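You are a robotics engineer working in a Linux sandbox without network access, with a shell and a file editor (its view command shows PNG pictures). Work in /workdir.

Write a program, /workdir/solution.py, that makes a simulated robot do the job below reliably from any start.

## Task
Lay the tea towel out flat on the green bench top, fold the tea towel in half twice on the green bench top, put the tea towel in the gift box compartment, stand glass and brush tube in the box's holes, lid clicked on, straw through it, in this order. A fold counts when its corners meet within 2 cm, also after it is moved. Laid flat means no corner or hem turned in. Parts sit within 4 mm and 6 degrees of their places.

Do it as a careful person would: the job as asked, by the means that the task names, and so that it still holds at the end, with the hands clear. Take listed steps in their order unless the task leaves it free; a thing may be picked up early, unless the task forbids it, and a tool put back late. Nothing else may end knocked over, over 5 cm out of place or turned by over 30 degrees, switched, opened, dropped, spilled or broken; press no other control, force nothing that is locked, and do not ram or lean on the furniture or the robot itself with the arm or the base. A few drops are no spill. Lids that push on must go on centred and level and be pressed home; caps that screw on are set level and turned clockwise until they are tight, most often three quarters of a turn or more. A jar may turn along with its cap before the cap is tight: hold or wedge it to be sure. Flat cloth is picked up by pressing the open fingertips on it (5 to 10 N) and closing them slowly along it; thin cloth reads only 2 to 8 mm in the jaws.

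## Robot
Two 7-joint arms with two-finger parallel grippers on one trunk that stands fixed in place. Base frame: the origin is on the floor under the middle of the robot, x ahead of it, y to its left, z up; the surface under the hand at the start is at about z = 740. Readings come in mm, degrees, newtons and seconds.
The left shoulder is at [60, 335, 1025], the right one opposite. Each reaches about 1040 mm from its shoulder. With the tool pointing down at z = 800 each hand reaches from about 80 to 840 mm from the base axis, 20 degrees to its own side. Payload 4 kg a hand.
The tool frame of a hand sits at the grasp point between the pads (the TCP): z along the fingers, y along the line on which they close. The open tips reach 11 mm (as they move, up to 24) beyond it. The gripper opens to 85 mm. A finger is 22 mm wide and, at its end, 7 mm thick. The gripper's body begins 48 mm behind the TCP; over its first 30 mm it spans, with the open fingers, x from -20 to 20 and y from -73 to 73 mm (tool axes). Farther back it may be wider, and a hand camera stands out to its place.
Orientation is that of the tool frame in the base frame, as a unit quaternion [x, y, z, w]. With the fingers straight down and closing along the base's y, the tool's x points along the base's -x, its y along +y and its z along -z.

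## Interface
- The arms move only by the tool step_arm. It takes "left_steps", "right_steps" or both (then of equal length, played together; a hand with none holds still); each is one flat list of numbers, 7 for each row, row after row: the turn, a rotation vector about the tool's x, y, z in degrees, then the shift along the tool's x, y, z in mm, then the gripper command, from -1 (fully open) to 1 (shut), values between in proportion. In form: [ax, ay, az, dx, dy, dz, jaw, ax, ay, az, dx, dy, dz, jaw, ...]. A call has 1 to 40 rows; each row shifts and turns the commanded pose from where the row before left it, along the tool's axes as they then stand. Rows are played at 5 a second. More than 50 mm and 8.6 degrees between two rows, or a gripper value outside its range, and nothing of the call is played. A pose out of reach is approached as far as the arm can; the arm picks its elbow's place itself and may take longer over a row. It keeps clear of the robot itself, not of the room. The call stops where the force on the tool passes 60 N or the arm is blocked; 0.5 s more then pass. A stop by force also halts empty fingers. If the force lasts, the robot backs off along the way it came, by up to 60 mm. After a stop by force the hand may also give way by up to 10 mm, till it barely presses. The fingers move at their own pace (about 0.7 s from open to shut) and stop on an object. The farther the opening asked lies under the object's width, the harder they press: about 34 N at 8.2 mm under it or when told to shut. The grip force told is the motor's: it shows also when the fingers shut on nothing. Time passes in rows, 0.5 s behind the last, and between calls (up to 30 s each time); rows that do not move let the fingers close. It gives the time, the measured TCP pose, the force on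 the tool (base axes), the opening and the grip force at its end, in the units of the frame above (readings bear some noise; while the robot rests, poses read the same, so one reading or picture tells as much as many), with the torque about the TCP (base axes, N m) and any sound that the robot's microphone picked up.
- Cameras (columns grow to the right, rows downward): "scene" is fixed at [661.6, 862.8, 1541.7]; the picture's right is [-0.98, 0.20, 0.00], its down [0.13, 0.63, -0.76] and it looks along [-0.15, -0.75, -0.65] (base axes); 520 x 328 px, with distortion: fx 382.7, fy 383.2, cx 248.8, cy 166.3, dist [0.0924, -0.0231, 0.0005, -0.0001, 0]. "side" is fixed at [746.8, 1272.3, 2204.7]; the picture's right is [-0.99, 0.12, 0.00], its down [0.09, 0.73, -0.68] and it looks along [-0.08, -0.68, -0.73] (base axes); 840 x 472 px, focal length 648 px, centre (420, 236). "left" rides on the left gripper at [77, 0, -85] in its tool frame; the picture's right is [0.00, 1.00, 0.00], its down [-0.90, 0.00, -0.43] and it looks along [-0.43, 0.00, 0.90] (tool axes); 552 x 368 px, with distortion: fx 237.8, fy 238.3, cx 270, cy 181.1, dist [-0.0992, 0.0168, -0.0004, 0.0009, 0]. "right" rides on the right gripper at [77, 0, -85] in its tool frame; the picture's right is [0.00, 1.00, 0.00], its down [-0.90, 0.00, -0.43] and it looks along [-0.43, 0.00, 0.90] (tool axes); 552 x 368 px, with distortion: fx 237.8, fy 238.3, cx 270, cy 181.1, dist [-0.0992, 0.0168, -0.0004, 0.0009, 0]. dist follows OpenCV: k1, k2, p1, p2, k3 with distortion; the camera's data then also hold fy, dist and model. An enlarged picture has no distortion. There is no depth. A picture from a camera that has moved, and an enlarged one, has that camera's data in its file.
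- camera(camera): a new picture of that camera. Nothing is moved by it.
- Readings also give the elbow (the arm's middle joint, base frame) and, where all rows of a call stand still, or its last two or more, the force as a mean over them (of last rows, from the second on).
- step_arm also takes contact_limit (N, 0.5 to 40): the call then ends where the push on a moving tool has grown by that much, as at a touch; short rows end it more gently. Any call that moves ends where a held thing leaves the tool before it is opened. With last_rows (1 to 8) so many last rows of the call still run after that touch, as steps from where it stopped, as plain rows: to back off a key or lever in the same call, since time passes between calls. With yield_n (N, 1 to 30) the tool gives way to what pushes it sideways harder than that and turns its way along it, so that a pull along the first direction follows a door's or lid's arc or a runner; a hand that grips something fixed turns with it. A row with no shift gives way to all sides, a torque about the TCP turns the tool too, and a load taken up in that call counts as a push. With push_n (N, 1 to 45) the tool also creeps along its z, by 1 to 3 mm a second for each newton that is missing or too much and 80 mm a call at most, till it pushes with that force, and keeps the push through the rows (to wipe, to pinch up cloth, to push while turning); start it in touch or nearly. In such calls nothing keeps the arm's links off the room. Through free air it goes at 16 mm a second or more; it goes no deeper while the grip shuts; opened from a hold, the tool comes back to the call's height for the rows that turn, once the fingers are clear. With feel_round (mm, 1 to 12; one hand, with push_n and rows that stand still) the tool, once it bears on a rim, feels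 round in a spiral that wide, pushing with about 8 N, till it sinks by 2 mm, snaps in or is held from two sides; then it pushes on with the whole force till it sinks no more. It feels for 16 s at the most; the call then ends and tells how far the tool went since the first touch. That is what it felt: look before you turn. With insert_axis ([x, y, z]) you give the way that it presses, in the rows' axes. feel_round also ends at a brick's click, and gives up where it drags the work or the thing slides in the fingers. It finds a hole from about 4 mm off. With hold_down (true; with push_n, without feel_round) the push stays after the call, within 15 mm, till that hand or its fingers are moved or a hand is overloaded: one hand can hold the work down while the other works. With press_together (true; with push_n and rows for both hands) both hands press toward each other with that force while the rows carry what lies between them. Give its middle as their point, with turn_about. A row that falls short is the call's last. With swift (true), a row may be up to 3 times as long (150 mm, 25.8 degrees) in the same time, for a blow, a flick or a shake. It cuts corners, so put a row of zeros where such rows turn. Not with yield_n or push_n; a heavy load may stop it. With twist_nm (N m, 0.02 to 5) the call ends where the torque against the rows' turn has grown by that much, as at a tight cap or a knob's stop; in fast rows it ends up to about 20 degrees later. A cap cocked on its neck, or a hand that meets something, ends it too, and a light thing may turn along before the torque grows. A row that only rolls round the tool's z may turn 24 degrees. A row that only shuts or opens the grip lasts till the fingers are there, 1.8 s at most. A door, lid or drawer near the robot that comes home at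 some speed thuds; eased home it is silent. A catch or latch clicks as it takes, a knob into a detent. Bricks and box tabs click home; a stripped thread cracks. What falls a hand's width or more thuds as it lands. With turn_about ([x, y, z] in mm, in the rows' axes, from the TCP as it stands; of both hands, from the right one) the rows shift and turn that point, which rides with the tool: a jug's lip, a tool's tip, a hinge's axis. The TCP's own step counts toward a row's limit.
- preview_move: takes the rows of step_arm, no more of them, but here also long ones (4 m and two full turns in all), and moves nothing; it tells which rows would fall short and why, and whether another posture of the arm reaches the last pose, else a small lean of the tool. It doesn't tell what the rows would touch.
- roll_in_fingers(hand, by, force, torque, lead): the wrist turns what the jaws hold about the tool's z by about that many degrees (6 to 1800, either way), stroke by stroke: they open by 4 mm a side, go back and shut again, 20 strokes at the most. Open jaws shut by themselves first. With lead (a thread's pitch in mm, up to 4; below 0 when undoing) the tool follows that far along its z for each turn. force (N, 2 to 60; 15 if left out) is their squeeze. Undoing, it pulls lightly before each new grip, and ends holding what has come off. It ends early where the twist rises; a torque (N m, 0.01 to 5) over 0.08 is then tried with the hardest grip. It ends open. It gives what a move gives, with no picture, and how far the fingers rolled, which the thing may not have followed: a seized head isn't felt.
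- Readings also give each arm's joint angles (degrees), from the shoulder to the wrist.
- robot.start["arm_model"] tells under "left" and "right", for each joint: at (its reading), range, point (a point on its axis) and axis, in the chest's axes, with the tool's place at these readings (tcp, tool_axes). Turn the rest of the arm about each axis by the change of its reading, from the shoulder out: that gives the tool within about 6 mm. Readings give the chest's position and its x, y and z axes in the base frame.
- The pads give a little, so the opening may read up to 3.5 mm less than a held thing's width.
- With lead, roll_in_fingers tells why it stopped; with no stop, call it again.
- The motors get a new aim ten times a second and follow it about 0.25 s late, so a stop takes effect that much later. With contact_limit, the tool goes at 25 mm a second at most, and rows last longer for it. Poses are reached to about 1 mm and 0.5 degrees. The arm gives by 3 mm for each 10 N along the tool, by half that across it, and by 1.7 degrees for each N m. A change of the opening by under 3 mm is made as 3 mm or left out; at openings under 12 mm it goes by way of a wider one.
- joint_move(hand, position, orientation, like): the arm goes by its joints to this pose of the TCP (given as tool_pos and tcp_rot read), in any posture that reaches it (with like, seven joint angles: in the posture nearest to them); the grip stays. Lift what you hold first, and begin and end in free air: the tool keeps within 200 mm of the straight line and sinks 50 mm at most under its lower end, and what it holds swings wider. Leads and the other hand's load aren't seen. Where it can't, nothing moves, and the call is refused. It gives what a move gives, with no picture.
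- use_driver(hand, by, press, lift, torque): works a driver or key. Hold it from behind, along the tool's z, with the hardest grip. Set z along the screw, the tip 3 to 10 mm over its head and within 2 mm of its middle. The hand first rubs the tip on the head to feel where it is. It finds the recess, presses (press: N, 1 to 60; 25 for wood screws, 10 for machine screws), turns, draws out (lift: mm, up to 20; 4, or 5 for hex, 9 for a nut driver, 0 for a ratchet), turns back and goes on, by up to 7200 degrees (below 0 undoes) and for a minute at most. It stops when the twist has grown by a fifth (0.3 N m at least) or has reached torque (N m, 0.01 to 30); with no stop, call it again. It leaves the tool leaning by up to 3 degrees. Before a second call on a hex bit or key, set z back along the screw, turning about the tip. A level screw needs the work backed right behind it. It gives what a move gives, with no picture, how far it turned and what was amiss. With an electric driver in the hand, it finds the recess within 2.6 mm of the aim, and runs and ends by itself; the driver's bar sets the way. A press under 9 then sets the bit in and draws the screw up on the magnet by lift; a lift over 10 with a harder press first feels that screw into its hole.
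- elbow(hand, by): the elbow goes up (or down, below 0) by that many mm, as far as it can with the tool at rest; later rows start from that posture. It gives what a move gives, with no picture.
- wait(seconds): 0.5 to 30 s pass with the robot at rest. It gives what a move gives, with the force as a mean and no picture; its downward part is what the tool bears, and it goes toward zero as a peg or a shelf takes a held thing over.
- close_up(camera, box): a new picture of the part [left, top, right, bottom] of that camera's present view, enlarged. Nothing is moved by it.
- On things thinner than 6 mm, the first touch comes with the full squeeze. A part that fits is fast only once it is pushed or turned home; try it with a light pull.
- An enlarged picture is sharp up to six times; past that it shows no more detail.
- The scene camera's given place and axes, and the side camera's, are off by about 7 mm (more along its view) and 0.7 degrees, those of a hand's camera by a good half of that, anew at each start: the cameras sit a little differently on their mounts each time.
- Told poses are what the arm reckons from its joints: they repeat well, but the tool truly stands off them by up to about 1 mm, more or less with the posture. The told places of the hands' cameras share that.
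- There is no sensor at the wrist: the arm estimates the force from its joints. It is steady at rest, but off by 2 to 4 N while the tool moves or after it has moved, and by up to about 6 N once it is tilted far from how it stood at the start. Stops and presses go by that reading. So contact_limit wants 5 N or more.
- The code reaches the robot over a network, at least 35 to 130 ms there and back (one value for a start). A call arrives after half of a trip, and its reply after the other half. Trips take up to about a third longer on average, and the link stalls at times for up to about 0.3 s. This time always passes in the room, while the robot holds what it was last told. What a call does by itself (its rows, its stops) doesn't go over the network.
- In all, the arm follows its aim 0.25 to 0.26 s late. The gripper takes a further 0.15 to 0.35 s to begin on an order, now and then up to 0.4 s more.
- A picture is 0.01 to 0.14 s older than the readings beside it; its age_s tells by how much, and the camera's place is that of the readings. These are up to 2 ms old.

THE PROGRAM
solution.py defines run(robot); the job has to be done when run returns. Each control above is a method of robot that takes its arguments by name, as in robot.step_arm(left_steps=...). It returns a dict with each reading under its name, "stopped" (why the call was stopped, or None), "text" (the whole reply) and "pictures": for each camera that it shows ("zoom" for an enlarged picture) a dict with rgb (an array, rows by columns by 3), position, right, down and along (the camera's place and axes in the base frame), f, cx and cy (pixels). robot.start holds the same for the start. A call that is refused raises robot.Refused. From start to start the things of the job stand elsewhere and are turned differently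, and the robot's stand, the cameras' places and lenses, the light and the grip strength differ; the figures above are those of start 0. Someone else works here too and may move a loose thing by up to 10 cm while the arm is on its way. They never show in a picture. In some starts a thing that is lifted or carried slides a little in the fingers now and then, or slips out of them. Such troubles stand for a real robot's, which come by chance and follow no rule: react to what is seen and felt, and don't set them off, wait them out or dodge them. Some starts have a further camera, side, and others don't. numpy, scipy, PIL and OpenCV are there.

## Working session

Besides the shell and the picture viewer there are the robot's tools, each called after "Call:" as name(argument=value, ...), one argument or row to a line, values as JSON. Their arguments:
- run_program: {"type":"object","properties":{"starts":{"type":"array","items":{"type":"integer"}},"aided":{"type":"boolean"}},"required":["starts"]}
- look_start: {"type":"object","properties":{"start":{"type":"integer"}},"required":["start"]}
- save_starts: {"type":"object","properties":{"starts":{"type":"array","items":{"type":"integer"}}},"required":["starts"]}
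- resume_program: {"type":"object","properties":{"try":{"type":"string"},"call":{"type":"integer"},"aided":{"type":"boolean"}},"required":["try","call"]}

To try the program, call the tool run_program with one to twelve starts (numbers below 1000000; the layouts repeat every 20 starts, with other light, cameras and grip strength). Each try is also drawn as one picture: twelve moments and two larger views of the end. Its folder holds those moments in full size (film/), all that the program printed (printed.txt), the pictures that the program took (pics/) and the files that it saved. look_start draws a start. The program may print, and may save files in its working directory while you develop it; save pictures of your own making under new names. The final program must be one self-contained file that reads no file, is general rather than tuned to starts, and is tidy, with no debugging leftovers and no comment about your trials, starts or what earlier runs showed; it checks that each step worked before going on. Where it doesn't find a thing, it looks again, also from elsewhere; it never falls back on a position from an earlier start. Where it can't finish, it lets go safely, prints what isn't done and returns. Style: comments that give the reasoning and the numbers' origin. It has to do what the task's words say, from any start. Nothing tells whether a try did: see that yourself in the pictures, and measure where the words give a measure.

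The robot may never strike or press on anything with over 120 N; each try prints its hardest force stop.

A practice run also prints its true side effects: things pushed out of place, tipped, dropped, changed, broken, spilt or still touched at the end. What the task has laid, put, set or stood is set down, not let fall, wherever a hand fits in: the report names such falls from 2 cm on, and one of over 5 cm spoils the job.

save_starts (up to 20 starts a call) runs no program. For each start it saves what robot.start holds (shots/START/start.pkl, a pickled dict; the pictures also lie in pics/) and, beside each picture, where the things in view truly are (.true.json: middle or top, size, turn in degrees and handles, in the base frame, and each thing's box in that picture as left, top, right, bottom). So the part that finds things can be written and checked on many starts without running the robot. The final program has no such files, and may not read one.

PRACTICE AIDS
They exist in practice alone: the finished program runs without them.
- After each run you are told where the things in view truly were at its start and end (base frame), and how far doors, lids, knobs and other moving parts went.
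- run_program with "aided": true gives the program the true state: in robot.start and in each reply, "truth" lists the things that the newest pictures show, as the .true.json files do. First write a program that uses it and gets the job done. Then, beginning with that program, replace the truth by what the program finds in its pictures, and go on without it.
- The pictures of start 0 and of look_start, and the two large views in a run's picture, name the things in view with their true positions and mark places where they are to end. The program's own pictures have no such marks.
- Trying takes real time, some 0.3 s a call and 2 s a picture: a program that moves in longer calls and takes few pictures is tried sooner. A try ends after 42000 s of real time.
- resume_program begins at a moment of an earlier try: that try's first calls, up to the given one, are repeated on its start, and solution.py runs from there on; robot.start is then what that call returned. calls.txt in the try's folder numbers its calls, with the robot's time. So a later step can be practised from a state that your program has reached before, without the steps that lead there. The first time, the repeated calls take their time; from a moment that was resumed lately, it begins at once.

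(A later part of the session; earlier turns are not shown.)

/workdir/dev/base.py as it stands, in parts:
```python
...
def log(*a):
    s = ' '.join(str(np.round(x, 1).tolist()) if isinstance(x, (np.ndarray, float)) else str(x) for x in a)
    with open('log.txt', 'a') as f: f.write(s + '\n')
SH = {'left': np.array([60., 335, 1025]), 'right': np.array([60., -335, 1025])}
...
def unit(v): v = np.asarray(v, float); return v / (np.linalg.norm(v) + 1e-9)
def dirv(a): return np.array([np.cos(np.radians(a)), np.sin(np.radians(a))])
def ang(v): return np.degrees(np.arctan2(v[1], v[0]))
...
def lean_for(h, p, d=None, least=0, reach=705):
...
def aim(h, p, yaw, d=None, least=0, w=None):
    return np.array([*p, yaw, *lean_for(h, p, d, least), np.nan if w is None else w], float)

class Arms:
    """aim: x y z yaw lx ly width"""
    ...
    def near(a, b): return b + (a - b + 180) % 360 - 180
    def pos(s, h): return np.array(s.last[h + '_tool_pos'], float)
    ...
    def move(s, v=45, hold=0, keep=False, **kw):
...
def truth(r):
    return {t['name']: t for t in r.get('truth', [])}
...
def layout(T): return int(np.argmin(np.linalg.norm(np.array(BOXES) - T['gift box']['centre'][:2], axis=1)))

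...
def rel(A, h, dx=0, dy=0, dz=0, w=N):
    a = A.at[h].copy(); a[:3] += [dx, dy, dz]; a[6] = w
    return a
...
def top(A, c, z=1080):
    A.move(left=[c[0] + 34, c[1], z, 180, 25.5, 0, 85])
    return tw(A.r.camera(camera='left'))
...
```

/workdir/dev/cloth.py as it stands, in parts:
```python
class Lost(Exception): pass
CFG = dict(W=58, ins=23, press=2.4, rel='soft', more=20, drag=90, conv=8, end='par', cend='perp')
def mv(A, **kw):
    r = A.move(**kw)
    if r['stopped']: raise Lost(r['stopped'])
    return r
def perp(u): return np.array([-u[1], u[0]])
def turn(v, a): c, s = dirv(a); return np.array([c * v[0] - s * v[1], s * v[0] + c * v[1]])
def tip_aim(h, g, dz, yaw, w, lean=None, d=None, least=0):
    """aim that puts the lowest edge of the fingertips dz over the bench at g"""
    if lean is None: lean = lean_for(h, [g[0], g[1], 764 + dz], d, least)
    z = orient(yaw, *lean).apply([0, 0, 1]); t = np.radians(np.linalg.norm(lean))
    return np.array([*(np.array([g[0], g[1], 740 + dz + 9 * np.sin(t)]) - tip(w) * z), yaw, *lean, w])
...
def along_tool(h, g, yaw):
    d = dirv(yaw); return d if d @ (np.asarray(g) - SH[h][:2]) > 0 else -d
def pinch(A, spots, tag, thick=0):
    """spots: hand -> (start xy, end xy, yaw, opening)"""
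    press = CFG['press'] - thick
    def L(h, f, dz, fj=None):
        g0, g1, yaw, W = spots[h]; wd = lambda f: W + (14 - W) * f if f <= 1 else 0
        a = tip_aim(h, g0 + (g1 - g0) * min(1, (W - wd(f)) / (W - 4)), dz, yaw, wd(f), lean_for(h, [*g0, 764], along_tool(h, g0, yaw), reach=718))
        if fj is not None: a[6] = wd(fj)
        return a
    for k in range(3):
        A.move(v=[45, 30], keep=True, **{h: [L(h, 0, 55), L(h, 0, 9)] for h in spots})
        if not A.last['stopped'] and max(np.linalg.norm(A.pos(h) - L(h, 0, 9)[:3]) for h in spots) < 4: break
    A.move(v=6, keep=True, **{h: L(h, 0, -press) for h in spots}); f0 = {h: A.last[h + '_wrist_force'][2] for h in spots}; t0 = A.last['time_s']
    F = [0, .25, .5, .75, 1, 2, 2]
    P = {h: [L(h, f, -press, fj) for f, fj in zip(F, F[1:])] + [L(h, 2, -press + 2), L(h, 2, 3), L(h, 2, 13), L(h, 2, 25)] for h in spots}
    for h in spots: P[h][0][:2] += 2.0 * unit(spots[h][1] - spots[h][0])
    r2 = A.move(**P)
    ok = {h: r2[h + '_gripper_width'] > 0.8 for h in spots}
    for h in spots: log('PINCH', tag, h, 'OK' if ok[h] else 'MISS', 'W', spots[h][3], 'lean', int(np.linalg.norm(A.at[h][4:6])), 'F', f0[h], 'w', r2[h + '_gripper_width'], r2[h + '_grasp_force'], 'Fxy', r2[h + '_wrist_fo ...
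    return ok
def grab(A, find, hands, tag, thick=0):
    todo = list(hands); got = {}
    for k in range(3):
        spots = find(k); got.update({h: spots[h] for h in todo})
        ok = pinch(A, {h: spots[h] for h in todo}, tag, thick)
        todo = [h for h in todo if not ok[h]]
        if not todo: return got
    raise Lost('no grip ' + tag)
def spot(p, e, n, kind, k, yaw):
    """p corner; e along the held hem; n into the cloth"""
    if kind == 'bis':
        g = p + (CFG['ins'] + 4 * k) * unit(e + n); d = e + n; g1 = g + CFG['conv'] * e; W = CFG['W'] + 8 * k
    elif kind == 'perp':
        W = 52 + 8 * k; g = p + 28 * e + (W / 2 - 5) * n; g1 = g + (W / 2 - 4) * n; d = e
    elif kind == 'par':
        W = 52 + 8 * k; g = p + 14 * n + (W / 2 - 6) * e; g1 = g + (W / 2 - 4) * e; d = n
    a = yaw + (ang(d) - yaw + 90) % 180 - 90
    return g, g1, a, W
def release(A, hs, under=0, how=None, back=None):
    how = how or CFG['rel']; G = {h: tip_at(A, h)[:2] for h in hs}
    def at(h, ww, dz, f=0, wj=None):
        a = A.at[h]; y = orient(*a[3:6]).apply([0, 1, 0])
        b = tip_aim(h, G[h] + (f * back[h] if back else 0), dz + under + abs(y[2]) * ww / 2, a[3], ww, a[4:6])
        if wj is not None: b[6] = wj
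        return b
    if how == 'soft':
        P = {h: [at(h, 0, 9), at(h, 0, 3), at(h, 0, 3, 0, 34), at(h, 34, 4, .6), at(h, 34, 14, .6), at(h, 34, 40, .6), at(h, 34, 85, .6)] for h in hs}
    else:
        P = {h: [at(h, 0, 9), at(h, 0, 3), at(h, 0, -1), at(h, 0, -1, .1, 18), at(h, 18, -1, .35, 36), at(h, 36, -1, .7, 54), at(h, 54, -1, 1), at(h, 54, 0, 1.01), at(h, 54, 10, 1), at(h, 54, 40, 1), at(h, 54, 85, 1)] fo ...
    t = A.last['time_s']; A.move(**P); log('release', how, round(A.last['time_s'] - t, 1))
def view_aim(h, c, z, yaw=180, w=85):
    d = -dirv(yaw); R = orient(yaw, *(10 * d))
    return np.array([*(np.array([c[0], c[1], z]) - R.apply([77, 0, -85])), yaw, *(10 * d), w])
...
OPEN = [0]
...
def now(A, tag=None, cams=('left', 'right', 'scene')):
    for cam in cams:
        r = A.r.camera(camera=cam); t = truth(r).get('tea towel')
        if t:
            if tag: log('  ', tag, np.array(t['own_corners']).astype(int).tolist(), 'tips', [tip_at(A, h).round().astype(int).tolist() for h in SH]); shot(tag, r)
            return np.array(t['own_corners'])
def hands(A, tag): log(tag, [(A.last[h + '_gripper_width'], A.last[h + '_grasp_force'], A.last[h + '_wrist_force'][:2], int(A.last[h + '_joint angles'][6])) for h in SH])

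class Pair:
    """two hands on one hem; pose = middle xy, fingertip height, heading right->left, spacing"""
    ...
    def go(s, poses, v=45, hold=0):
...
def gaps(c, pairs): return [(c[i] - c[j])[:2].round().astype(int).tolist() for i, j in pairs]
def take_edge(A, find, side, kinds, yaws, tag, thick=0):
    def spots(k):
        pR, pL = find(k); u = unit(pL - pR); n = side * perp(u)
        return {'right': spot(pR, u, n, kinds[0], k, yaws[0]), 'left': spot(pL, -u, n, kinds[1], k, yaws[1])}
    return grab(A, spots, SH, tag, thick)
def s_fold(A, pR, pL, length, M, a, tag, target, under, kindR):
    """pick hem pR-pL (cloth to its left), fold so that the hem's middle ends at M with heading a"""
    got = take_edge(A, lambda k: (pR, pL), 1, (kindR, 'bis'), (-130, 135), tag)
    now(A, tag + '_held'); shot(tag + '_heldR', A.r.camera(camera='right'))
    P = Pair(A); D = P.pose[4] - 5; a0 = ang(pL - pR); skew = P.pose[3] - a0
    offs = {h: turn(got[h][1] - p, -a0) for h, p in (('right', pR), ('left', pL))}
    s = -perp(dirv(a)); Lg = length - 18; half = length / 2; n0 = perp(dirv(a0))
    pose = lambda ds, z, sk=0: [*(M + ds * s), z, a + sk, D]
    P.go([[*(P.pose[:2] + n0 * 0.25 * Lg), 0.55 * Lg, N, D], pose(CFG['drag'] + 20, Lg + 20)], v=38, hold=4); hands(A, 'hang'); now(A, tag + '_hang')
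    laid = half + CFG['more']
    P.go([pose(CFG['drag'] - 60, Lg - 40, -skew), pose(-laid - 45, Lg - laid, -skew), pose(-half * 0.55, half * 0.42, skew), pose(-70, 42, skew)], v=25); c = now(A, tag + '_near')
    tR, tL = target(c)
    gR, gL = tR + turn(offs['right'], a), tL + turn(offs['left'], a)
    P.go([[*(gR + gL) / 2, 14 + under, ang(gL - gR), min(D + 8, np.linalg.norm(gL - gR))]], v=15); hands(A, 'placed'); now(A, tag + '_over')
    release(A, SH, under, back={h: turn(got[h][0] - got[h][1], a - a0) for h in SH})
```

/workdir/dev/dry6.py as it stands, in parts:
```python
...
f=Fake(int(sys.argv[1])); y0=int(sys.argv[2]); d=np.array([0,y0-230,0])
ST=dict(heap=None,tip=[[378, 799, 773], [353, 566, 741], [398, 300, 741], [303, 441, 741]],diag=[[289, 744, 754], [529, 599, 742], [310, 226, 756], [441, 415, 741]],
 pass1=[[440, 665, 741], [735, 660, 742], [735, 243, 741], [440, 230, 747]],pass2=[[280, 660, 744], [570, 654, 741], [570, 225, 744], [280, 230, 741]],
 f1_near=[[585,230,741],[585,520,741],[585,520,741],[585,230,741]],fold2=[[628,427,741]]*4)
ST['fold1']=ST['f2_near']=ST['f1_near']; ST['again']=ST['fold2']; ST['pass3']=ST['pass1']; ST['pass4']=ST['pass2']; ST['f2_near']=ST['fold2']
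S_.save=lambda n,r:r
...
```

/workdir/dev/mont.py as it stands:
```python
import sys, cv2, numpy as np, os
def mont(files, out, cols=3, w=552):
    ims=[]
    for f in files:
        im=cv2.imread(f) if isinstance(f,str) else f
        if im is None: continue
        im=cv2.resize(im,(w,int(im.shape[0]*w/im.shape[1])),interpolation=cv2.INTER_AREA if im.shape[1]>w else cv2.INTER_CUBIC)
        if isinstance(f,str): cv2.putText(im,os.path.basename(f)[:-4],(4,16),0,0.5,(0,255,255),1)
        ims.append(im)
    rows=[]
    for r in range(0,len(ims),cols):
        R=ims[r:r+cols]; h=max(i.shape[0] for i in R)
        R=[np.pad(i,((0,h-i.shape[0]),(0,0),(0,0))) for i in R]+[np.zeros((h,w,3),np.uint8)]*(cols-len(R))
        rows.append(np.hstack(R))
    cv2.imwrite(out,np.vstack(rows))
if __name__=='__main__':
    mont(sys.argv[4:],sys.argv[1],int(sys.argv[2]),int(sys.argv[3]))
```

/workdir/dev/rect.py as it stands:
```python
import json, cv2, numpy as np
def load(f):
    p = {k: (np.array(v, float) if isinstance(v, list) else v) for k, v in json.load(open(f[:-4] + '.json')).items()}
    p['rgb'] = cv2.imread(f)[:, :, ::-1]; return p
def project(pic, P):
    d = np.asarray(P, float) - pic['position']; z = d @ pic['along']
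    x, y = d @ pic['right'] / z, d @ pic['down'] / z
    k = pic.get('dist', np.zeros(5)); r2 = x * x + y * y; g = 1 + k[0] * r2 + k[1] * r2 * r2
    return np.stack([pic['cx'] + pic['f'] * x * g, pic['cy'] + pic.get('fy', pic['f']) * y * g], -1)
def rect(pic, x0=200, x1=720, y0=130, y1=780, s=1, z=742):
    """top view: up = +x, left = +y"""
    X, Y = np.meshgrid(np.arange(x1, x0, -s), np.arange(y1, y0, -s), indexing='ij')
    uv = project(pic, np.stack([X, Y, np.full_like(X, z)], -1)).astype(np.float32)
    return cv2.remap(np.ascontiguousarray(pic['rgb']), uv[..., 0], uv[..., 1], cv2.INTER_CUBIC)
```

View /workdir/v/m.png

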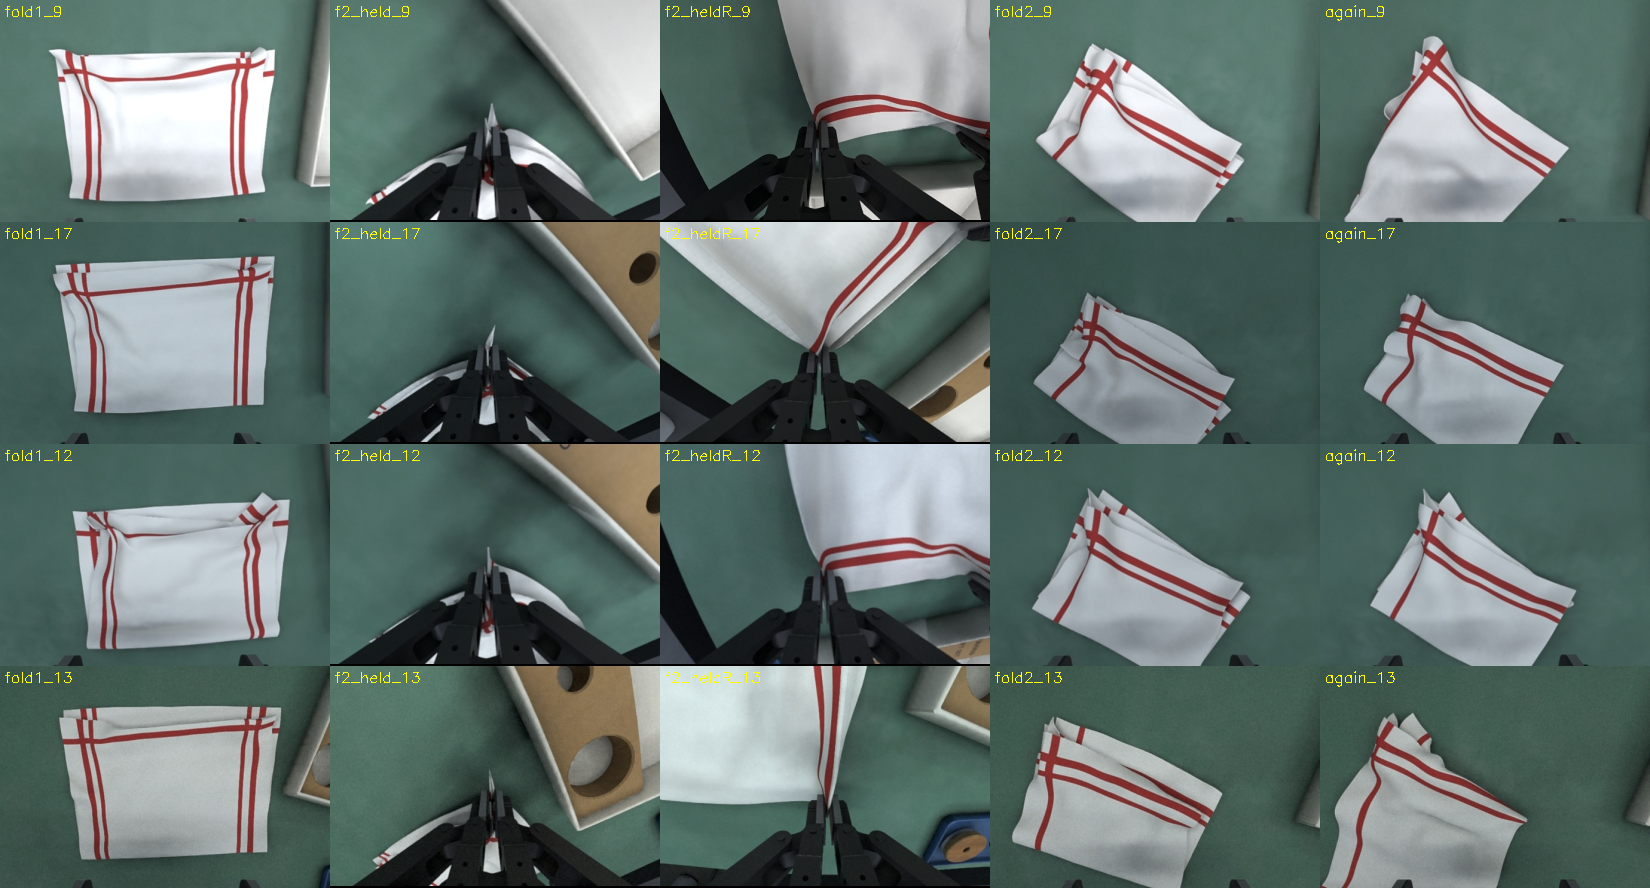

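```bash
cd /workdir && for i in 8 12 13 16 17; do echo "== $i"; sed -n '/^pass2/,/^pass3/p' runs/009_start$i/log.txt | grep -E "towel|PINCH|held|laid \[\[" | cut -c1-150;  grep -A1 ^pass3 runs/009_start$i/log.txt | tail -1 | cut -c1-120; done; L=""; for i in 8 12 13 16 17; do f=$(ls runs/009_start$i/s*_pass3.jpg); python3 - $f $i <<'EOF'
import sys,json,cv2,numpy as np
sys.path.insert(0,'dev')
from rect import *
p=load(sys.argv[1]); c=p['corners']; k=c[np.argmax(c[:,0]-c[:,1])]
im=rect(p,k[0]-110,k[0]+40,k[1]-40,k[1]+110,0.5)[:,:,::-1]
cv2.imwrite(f'v/c{sys.argv[2]}.png',im)
EOF
L="$L v/c$i.png"; done; python3 dev/mont.py v/m.png 5 300 $L
```

```text
== 8
   towel [[278, 594, 748], [550, 564, 748], [480, 143, 745], [257, 225, 741]] open 0.79 top 766.0 sides [273, 426, 237, 369] diag 494 448
PINCH edge left OK W 58 lean 0 F 8.9 w 2.9 7.4 Fxy [-0.5, -2.1] dt 2.6
PINCH edge right OK W 52 lean 0 F 6.0 w 3.5 7.0 Fxy [0.5, 0.1] dt 2.6
   held [[279, 609, 745], [531, 546, 791], [440, 159, 762], [254, 224, 741]] tips [[529, 543, 764], [442, 177, 764]]
   laid [[455, 634, 743], [722, 624, 784], [725, 232, 753], [515, 222, 741]] tips [[722, 622, 757], [720, 248, 761]]
   towel [[453, 632, 744], [727, 645, 745], [755, 224, 741], [516, 222, 741]] open 0.92 top 762.0 sides [274, 421, 239, 
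== 12
   towel [[269, 606, 751], [563, 622, 742], [545, 190, 749], [260, 242, 741]] open 0.89 top 767.0 sides [294, 432, 289, 364] diag 499 486
PINCH edge left OK W 58 lean 0 F 7.1 w 3.6 5.8 Fxy [-1.2, -3.5] dt 2.6
PINCH edge right OK W 52 lean 1 F 7.0 w 2.7 12.6 Fxy [2.7, 4.5] dt 2.6
   held [[299, 636, 747], [559, 607, 767], [503, 200, 775], [263, 237, 741]] tips [[546, 596, 763], [503, 220, 764]]
   laid [[469, 649, 744], [731, 637, 761], [717, 229, 764], [484, 212, 741]] tips [[720, 624, 757], [719, 250, 760]]
   towel [[468, 647, 746], [731, 642, 741], [756, 226, 754], [481, 214, 741]] open 0.93 top 759.0 sides [263, 416, 275, 
== 13
   towel [[552, 314, 741], [275, 257, 741], [236, 566, 741], [435, 638, 744]] open 0.81 top 762.0 sides [282, 311, 211, 344] diag 404 413
PINCH edge left OK W 58 lean 0 F 15.5 w 2.7 6.6 Fxy [-0.7, -1.0] dt 2.7
PINCH edge right OK W 52 lean 38 F 6.3 w 2.7 4.8 Fxy [1.9, 0.9] dt 2.7
   held [[516, 301, 762], [275, 257, 741], [243, 571, 741], [443, 640, 742]] tips [[427, 607, 764], [504, 323, 770]]
   laid [[720, 258, 760], [467, 282, 741], [507, 634, 744], [729, 572, 741]] tips [[720, 572, 756], [718, 285, 761]]
   towel [[748, 257, 741], [468, 281, 741], [508, 627, 741], [729, 575, 741]] open 0.82 top 765.0 sides [281, 348, 227, 
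== 16
   towel [[538, 241, 745], [283, 283, 772], [282, 675, 755], [552, 670, 744]] open 0.9 top 772.0 sides [259, 392, 270, 429] diag 503 472
PINCH edge left OK W 58 lean 0 F 8.6 w 2.5 40.6 Fxy [0.6, -1.2] dt 3.2
PINCH edge right OK W 52 lean 9 F 5.8 w 2.5 41.0 Fxy [2.2, -0.2] dt 3.2
   held [[495, 248, 762], [261, 271, 755], [282, 685, 744], [540, 655, 784]] tips [[531, 646, 764], [495, 270, 767]]
   laid [[726, 277, 751], [472, 261, 753], [453, 691, 741], [726, 677, 777]] tips [[720, 668, 755], [721, 297, 762]]
   towel [[759, 276, 741], [474, 262, 754], [450, 689, 744], [729, 693, 741]] open 0.97 top 758.0 sides [285, 427, 279, 
== 17
   towel [[272, 628, 751], [552, 622, 741], [531, 193, 759], [268, 223, 743]] open 0.89 top 763.0 sides [280, 429, 265, 405] diag 506 489
PINCH edge left OK W 58 lean 0 F 7.4 w 2.8 7.1 Fxy [0.1, -0.3] dt 3.1
PINCH edge right OK W 52 lean 0 F 9.0 w 2.5 32.7 Fxy [-0.4, 0.6] dt 3.1
   held [[276, 640, 744], [534, 598, 758], [508, 194, 760], [268, 223, 743]] tips [[535, 598, 765], [489, 222, 765]]
   laid [[434, 626, 741], [720, 624, 750], [744, 226, 751], [495, 195, 741]] tips [[720, 625, 757], [719, 249, 761]]
   towel [[434, 626, 741], [720, 630, 741], [762, 233, 755], [495, 195, 741]] open 0.96 top 758.0 sides [286, 399, 270, 
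```

View /workdir/v/m.png

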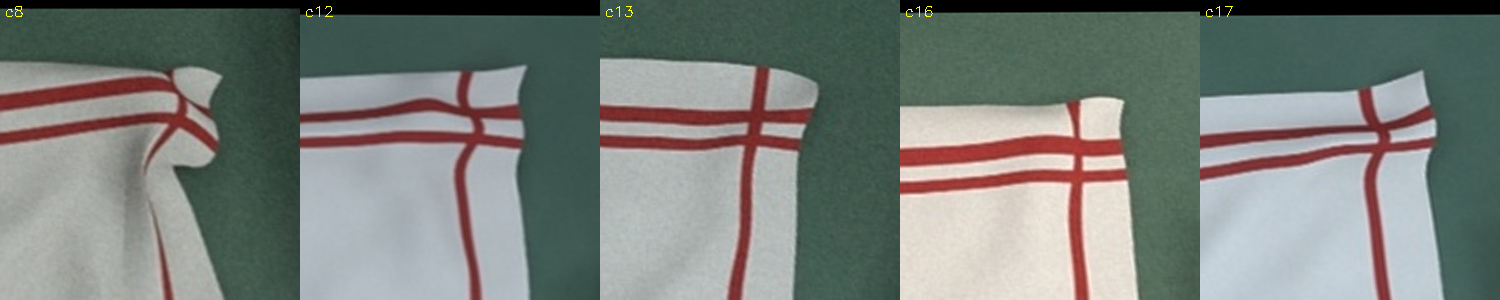

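```bash
cd /workdir
python3 - <<'EOF'
s=open('/workdir/dev/cloth.py').read()
a=s.index('def pinch'); b=s.index('def grab')
s=s[:a]+'''def pinch(A, spots, tag, thick=0):
    """spots: hand -> (start xy, end xy, yaw, opening)"""
    press = CFG['press'] - thick; n = int(np.ceil((max(s[3] for s in spots.values()) - 14) / 11.5))
    def L(h, f, dz, fj=None):
        g0, g1, yaw, W = spots[h]; wd = lambda f: W + (14 - W) * f if f <= 1 else 0
        side = np.linalg.norm(g1 - g0) > 15
        tilt = unit(g1 - g0) * 2 if side else np.zeros(2)
        if side and np.linalg.norm(g1 - SH[h][:2]) > 715 and unit(g1 - g0) @ unit(g1 - SH[h][:2]) > 0.7:
            tilt = lean_for(h, [*g1, 764], g1 - g0, 2, 724); tilt *= min(1, 7 / np.linalg.norm(tilt))
        lean = tilt + lean_for(h, np.array([*g1, 764]) - 309.5 * np.r_[np.radians(tilt), 0], along_tool(h, g0, yaw), reach=724)
        a = tip_aim(h, g0 + (g1 - g0) * min(1, (W - wd(f)) / (W - 4)), dz, yaw, wd(f), lean)
        a[2] += np.radians(np.linalg.norm(tilt)) * max(0, wd(f) / 2 - 9) * 0.6
        if fj is not None: a[6] = wd(fj)
        return a
    for k in range(3):
        A.move(v=[45, 30], keep=True, **{h: [L(h, 0, 55), L(h, 0, 9)] for h in spots})
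        if not A.last['stopped'] and max(np.linalg.norm(A.pos(h) - L(h, 0, 9)[:3]) for h in spots) < 4: break
    A.move(v=6, keep=True, **{h: L(h, 0, -press) for h in spots}); f0 = {h: A.last[h + '_wrist_force'][2] for h in spots}; t0 = A.last['time_s']
    F = [*np.linspace(0, 1, n + 1), 2, 2]
    P = {h: [L(h, f, -press, fj) for f, fj in zip(F, F[1:])] + [L(h, 2, -press + 2), L(h, 2, 3), L(h, 2, 13), L(h, 2, 25)] for h in spots}
    for h in spots:
        d = spots[h][1] - spots[h][0]
        if np.linalg.norm(d) > 15: P[h][0][:2] += 2.0 * unit(d)
        else:
            for i in range(n + 1): P[h][i][:2] += (2 if i == 0 else (-1) ** i) * dirv(spots[h][2])
    r2 = A.move(**P)
    ok = {h: 0.8 < r2[h + '_gripper_width'] < 25 and not r2['stopped'] for h in spots}
    for h in spots: log('PINCH', tag, h, 'OK' if ok[h] else 'MISS', 'W', spots[h][3], 'lean', A.at[h][4:6].round().astype(int).tolist(), 'F', f0[h], 'w', r2[h + '_gripper_width'], r2[h + '_grasp_force'], 'Fxy', r2[h + '_wrist_force'][:2], 'dt', round(r2['time_s'] - t0, 1))
    return ok
'''+s[b:]
a=s.index('def spot'); b=s.index('def release')
s=s[:a]+'''def spot(p, e, n, kind, k, yaw):
    """p corner; e along the held hem; n into the cloth"""
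    if kind == 'perp':
        W = 52 + 8 * k; g = p + CFG['side'] * e + (W / 2 - 6) * n; g1 = g + (W / 2 - 4) * n; d = e
    else:
        ins, W = kind; g = p + (ins + 4 * k) * unit(e + n); d = e + n; g1 = g + CFG['conv'] * e; W = min(84, W + 8 * k)
    a = yaw + (ang(d) - yaw + 90) % 180 - 90
    return g, g1, a, W
'''+s[b:]
s=s.replace("P = {h: [at(h, 0, 9), at(h, 0, 3), at(h, 0, 3, 0, 34), at(h, 34, 4, .6), at(h, 34, 14, .6), at(h, 34, 40, .6), at(h, 34, 85, .6)] for h in hs}",
 "z = CFG['drop']; P = {h: [at(h, 0, z + 5), at(h, 0, z), at(h, 0, z, 0, 34), at(h, 34, z + 1, .6), at(h, 34, z + 11, .6), at(h, 34, 40, .6), at(h, 34, 85, .6)] for h in hs}")
a=s.index('def s_fold')
s=s[:a]+'''def s_fold(A, pR, pL, length, M, a, tag, target, under, kind, hyst):
    """pick hem pR-pL (cloth to its left), fold so that the hem's middle ends at M with heading a"""
    got = take_edge(A, lambda k: (pR, pL), 1, (kind, kind), (-150, 150), tag)
    now(A, tag + '_held')
    P = Pair(A); D = P.pose[4] - 4; a0 = ang(pL - pR)
    offs = {h: turn(got[h][1] - p, -a0) + hyst * [sg, 1] for h, p, sg in (('right', pR, 1), ('left', pL, -1))}
    s = -perp(dirv(a)); ins = (offs['left'][1] + offs['right'][1]) / 2; Lg = length - ins; half = length / 2; n0 = perp(dirv(a0))
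    pose = lambda ds, z: [*(M + ds * s), z, a, D]
    P.go([[*(P.pose[:2] + n0 * 0.25 * Lg), 0.55 * Lg, N, D], pose(CFG['drag'] + 20, Lg + 30)], v=38, hold=4); hands(A, 'hang'); now(A, tag + '_hang')
    laid = half + 15
    P.go([pose(CFG['drag'] - 70, Lg - 40), pose(-laid - 35, Lg - laid), pose(-half * 0.55 - ins / 2, half * 0.38), pose(-50 - ins, 40)], v=25); c = now(A, tag + '_near')
    tR, tL = target(c); a1 = ang(tL - tR)
    gR, gL = tR + turn(offs['right'], a1), tL + turn(offs['left'], a1)
    P.go([[*(gR + gL) / 2, 16 + under, ang(gL - gR), min(D + 8, np.linalg.norm(gL - gR))]], v=15); hands(A, 'placed'); now(A, tag + '_over')
    release(A, SH, under, back={h: turn(got[h][0] - got[h][1], a - a0) for h in SH})
def stroke(A, g0, g1, dz, yaw, h='left'):
    T = lambda g, z: tip_aim(h, g, z, yaw, 0)
    A.move(v=[45, 30, 5, 4, 10, 45], **{h: [T(g0, 60), T(g0, 12), T(g0, dz), T(g1, dz), T(g1, 20), T(g1, 60)]})
'''
open('/workdir/dev/cloth.py','w').write(s)
EOF
cat > dev/exp7.py <<'EOF'
def run(robot):
    try: work(robot)
    except Lost as e: log('LOST', e)
    except Exception:
        import traceback; log('LOST crash', traceback.format_exc())
MATE = {0: 3, 3: 0, 1: 2, 2: 1}
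def folds(A, c, y0, T):
    away = aim('right', [400, y0 - 200, 1000], -135, w=85)
    o = np.argsort(c[:, 1]); r = o[:2][np.argsort(c[o[:2], 0])]   # near right, far right
    s_fold(A, c[r[0], :2], c[r[1], :2], 435, np.array([XE + 345., y0 + 145]), 90, 'f1', lambda c: (c[MATE[r[0]], :2], c[MATE[r[1]], :2]), 2, 'perp', np.array([-3, -9]))
    m = [XE + 240, y0 + 145]
    c = top(A, m, 1060, 'fold1', right=away)
    log('FOLD1', gaps(c, [(r[0], MATE[r[0]]), (r[1], MATE[r[1]])]))
    if CFG['fix1']:
        i = max(r, key=lambda i: np.linalg.norm(c[i] - c[MATE[i]])); g = c[i, :2] + 45 * unit(m - c[i, :2]); e = (c[MATE[i]] - c[i])[:2]
        if np.linalg.norm(e) < 40:
            stroke(A, g, g + e, 0.5, 180); c0 = c
            c = top(A, m, 1060, 'fix1'); log('FIX1', gaps(c, [(r[0], MATE[r[0]]), (r[1], MATE[r[1]])]), 'asked', e, 'top', (c - c0)[i, :2], 'low', (c - c0)[MATE[i], :2])
    sR, sL = [r[0], MATE[r[0]]], [r[1], MATE[r[1]]]
    far = c[sR, :2].mean(0); u = unit(c[sL, :2].mean(0) - far); near = far + 215 * perp(u)
    a = 55; M = np.array([XE + 285., y0 + 10]) + 108 * dirv(a)
    def target(c):
        t = c[sL, :2].mean(0); return t - 216 * dirv(a), t
    s_fold(A, near, far, 290, M, a, 'f2', target, 4, CFG['k2'], np.array([-4, -2]))
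    m = M + 72 * perp(dirv(a))
    c = top(A, m, 1020, 'fold2', right=away)
    rep = lambda t: log(t, 'in hem frame', [turn(g, -a).round().astype(int).tolist() for g in gaps(c, [(sR[0], sR[1]), (sL[0], sL[1]), (sR[1], sL[0])])], 'max', int(max(np.linalg.norm(c[i] - c[j]) for i in range(4) for j in range(i))))
    rep('FOLD2')
    if CFG['fix2']:
        b = dirv(a - 45); s = c[:, :2] @ b; g1 = c[:, :2].mean(0); g1 = g1 + b * (s.min() - g1 @ b + 7 + 2)
        if s.max() - s.min() < 35:
            stroke(A, g1 + b * (s.max() - s.min() + 10), g1, -0.7, a + 45); c = top(A, m, 1020, 'fix2'); rep('FIX2')
    K = T['gift box compartment']; C = np.array(K['top'][:2]); ab = ang(C) + (K['yaw'] + 90 - ang(C)) % 180; dl = ab - a
    pL = c[:, :2].mean(0); pR = pL - 213 * dirv(a)
    got = take_edge(A, lambda k: (pR, pL), 1, (CFG['k3'], CFG['k3']), (-135 - dl / 2, 160 - dl / 2), 'carry'); now(A, 'c_held')
    P = Pair(A); D = P.pose[4]; n0 = perp(dirv(a)); n = perp(dirv(ab))
    P.go([[*(P.pose[:2] + 50 * n0), 110, N, D - 4], [*(P.pose[:2] + 70 * n0), 215, N, N], [*(C + 85 * n), 215, ab, N]], v=32, hold=3); now(A, 'c_hang'); hands(A, 'hang')
    P.go([[*(C + 75 * n), 145, N, N], [*(C - 20 * n), 75, N, N], [*(C - 58 * n), 24, N, D]], v=18); now(A, 'c_over')
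    release(A, SH, 7, back={h: turn(got[h][0] - got[h][1], dl) for h in SH}); a = ab
    A.move(left=rel(A, 'left', dz=100), right=rel(A, 'right', dz=100))
    c = top(A, C, 1060, 'box', right=aim('right', [400, -330, 1050], -135, w=85)); rep('BOX')
def is_flat(c):
    s = [np.linalg.norm(c[i] - c[(i + 1) % 4]) for i in range(4)]
    return OPEN[0] > 0.9 and min(s[0], s[2]) > 270 and min(s[1], s[3]) > 410
def curtain(A, y0, out, D):
    P = Pair(A); xa, xb = (XE + 100, XE + 490) if out else (XE + 500, XE + 80); y = y0 + 217
    P.go([[N, N, 130, N, N], [xa, y, 325, 90, D]], v=40, hold=4); hands(A, 'curtain'); now(A, 'hang')
    P.go([[xa + np.sign(xb - xa) * 20, y, 280, 90, D], [xb, y, 16, 90, D]], v=26); hands(A, 'laid'); now(A, 'laid')
def work(robot):
    global XE
    A = Arms(robot); T = truth(robot.start); L = layout(T)
    CFG.update(side=[17, 26][L % 2], drop=[3, 9][(L // 2) % 2], k2=[(24, 60), (26, 74)][(L // 4) % 2], k3=[(25, 80), (31, 84), (20, 70)][L % 3], fix1=L % 4 in (0, 3), fix2=L % 4 in (1, 3))
    log('layout', L, CFG)
    ymax = lambda b: b['centre'][1] + b['size'][0] / 2 * abs(np.sin(np.radians(b['yaw']))) + b['size'][1] / 2 * abs(np.cos(np.radians(b['yaw'])))
    y0 = max(190, ymax(T['gift box']) + 55, ymax(T['narrow parts tray']) + 55); XE = xe = T['green bench top']['top'][0] - 400; log('y0', y0)
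    m = np.array(T['tea towel']['centre'])
    c = top(A, m, 1100, 'heap', right=aim('right', [400, -20, 1050], -90, w=85))
    i0 = 0; p0 = np.array([xe + 130, y0 + 10]); p1 = np.array([xe + 490, min(y0 + 560, 800)]); a = ang(p1 - p0)
    for it in range(2):
        def f(k):
            cc = now(A) if k else c
            d = unit((cc[i0] - m)[:2]); g = cc[i0, :2] - (22 + 5 * k) * d; return {'left': (g, g, A.near(ang(d) + 180, 170), 58 + 8 * k)}
        grab(A, f, ['left'], 'first')
        mv(A, left=[rel(A, 'left', dz=100), aim('left', [*p0, 1310], a + 180, least=30)], hold=3); now(A, 'hang0')
        mv(A, v=38, left=aim('left', [*p1, 790], a + 180), right=view_aim('right', p1 - 470 * dirv(a), 1030, a - 180))
        c = now(A, 'tip', ('right', 'left')); i2 = (i0 + 2) % 4; d02 = np.linalg.norm(c[i2] - c[i0]); log('LONG', d02)
        if d02 > 460 or it == 1: break
        release(A, ['left'], 0, 'soft'); m = np.array([*(p1 - 250 * dirv(a)), 0])
        c = top(A, m, 1170, 'long', right=aim('right', [400, -20, 1050], -90, w=85)); i0 = int(np.argmin(c[:, :2] @ dirv(a)))
    def f(k):
        cc = now(A) if k else c
        d = unit((cc[i2] - cc[i0])[:2]); g = cc[i2, :2] - (22 + 5 * k) * d; return {'right': (g, g, ang(d), 58 + 8 * k)}
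    grab(A, f, ['right'], 'tip')
    P = Pair(A); D = min(472, P.pose[4] + 12); y = min(y0 + 20 + D / 2, 790 - D / 2)
    P.go([[N, N, 110, N, N], [xe + 430, y, 270, 90, D]], v=40, hold=2); hands(A, 'diag')
    P.go([[xe + 95, y, 16, 90, D]], v=32)
    release(A, ['left'], 0, 'soft')
    c = top(A, [xe + 210, y], 1170, 'diag'); i1 = MATE[i2]
    def f(k):
        cc = now(A) if k else c; e = unit((cc[i2] - cc[i1])[:2])
        return {'left': spot(cc[i1, :2], e, -perp(e), 'perp', k, 240)}
    grab(A, f, ['left'], 'third')
    D = 435 - CFG['side'] - 30 - 3
    curtain(A, y0, True, D); release(A, SH, 0, 'soft')
    away = aim('right', [xe + 150, y0 - 150, 1000], -135, w=85)
    c = top(A, [xe + 370, y0 + 217], 1170, 'pass1', right=away); out = False
    for it in range(3):
        def f(k):
            cc = now(A) if k else c; o = np.argsort(cc[:, 0]); o = o[2:] if out else o[:2]; o = o[np.argsort(cc[o, 1])]
            return cc[o[0], :2], cc[o[1], :2]
        got = take_edge(A, f, 1 if out else -1, ('perp', 'perp'), (-90, 270), 'edge'); now(A, 'held')
        D2 = Pair(A).pose[4] - 1; log('D', D2)
        curtain(A, y0, out, D2); release(A, SH, 0, 'soft', back={h: got[h][0] - got[h][1] for h in SH})
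        c = top(A, [xe + (370 if out else 200), y0 + 217], 1170, 'pass%d' % (it + 2), right=away)
        if not out and is_flat(c): break
        out = not out
    log('FLAT', is_flat(c))
    folds(A, c, y0, T)
EOF
cat dev/base.py dev/cloth.py dev/exp7.py > solution.py
sed -i "s/tip=\[\[378, 799, 773\], \[353, 566, 741\], \[398, 300, 741\]/tip=[[730, 800, 773], [353, 566, 741], [450, 370, 741]/; s/ST\['again'\]=ST\['fold2'\]/ST['box']=ST['fold2']/" dev/dry6.py
python3 dev/dry6.py 11 300 | grep -v -E "towel|^   |release|^[a-z0-9]*$" | cut -c1-160 | tail -32; for a in "2 340" "8 240" "10 190" "4 290"; do python3 dev/dry6.py $a | grep -E "unreach|LOST|Error|^y0|^hang" | cut -c1-150; done
```

```text
layout 11 {'W': 58, 'ins': 23, 'press': 2.4, 'rel': 'soft', 'more': 20, 'drag': 90, 'conv': 8, 'end': 'par', 'cend': 'perp', 'side': 26, 'drop': 9, 'k2': (24, 6
y0 296.0
heap t 5.2 real 0
PINCH first left MISS W 58 lean [0, 0] F 0.0 w 85.3 0.1 Fxy [0.0, 0.0] dt 2.6
PINCH first left MISS W 66 lean [0, 0] F 0.0 w 85.3 0.1 Fxy [0.0, 0.0] dt 2.8
PINCH first left MISS W 74 lean [0, 0] F 0.0 w 85.3 0.1 Fxy [0.0, 0.0] dt 3.0
LOST no grip first
y0 340.3
LOST no grip first
y0 240.0
LOST no grip first
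y0 190
LOST no grip first
y0 273.0
LOST no grip first
```

```bash
cd /workdir; ls; ls dev runs | head -100
```

```text
__pycache__
dev
pics
runs
shots
solution.py
start0
v
dev:
base.py
cloth.py
dry5.py
dry6.py
exp2.py
exp3.py
exp4.py
exp5.py
exp6.py
exp7.py
fake.py
kin.py
mont.py
rect.py
sum4.sh

runs:
002_start0
003_start1
003_start2
004_start0
004_start1
004_start10
004_start11
004_start2
004_start3
004_start4
004_start5
004_start6
004_start7
004_start8
004_start9
005_start8
006_start0
006_start1
006_start10
006_start11
006_start2
006_start3
006_start4
006_start5
006_start6
006_start7
006_start8
006_start9
007_start0
007_start1
007_start10
007_start11
007_start2
007_start3
007_start4
007_start5
007_start6
007_start7
007_start8
007_start9
008_start9
009_start10
009_start11
009_start12
009_start13
009_start14
009_start15
009_start16
009_start17
009_start18
009_start19
009_start8
009_start9
```

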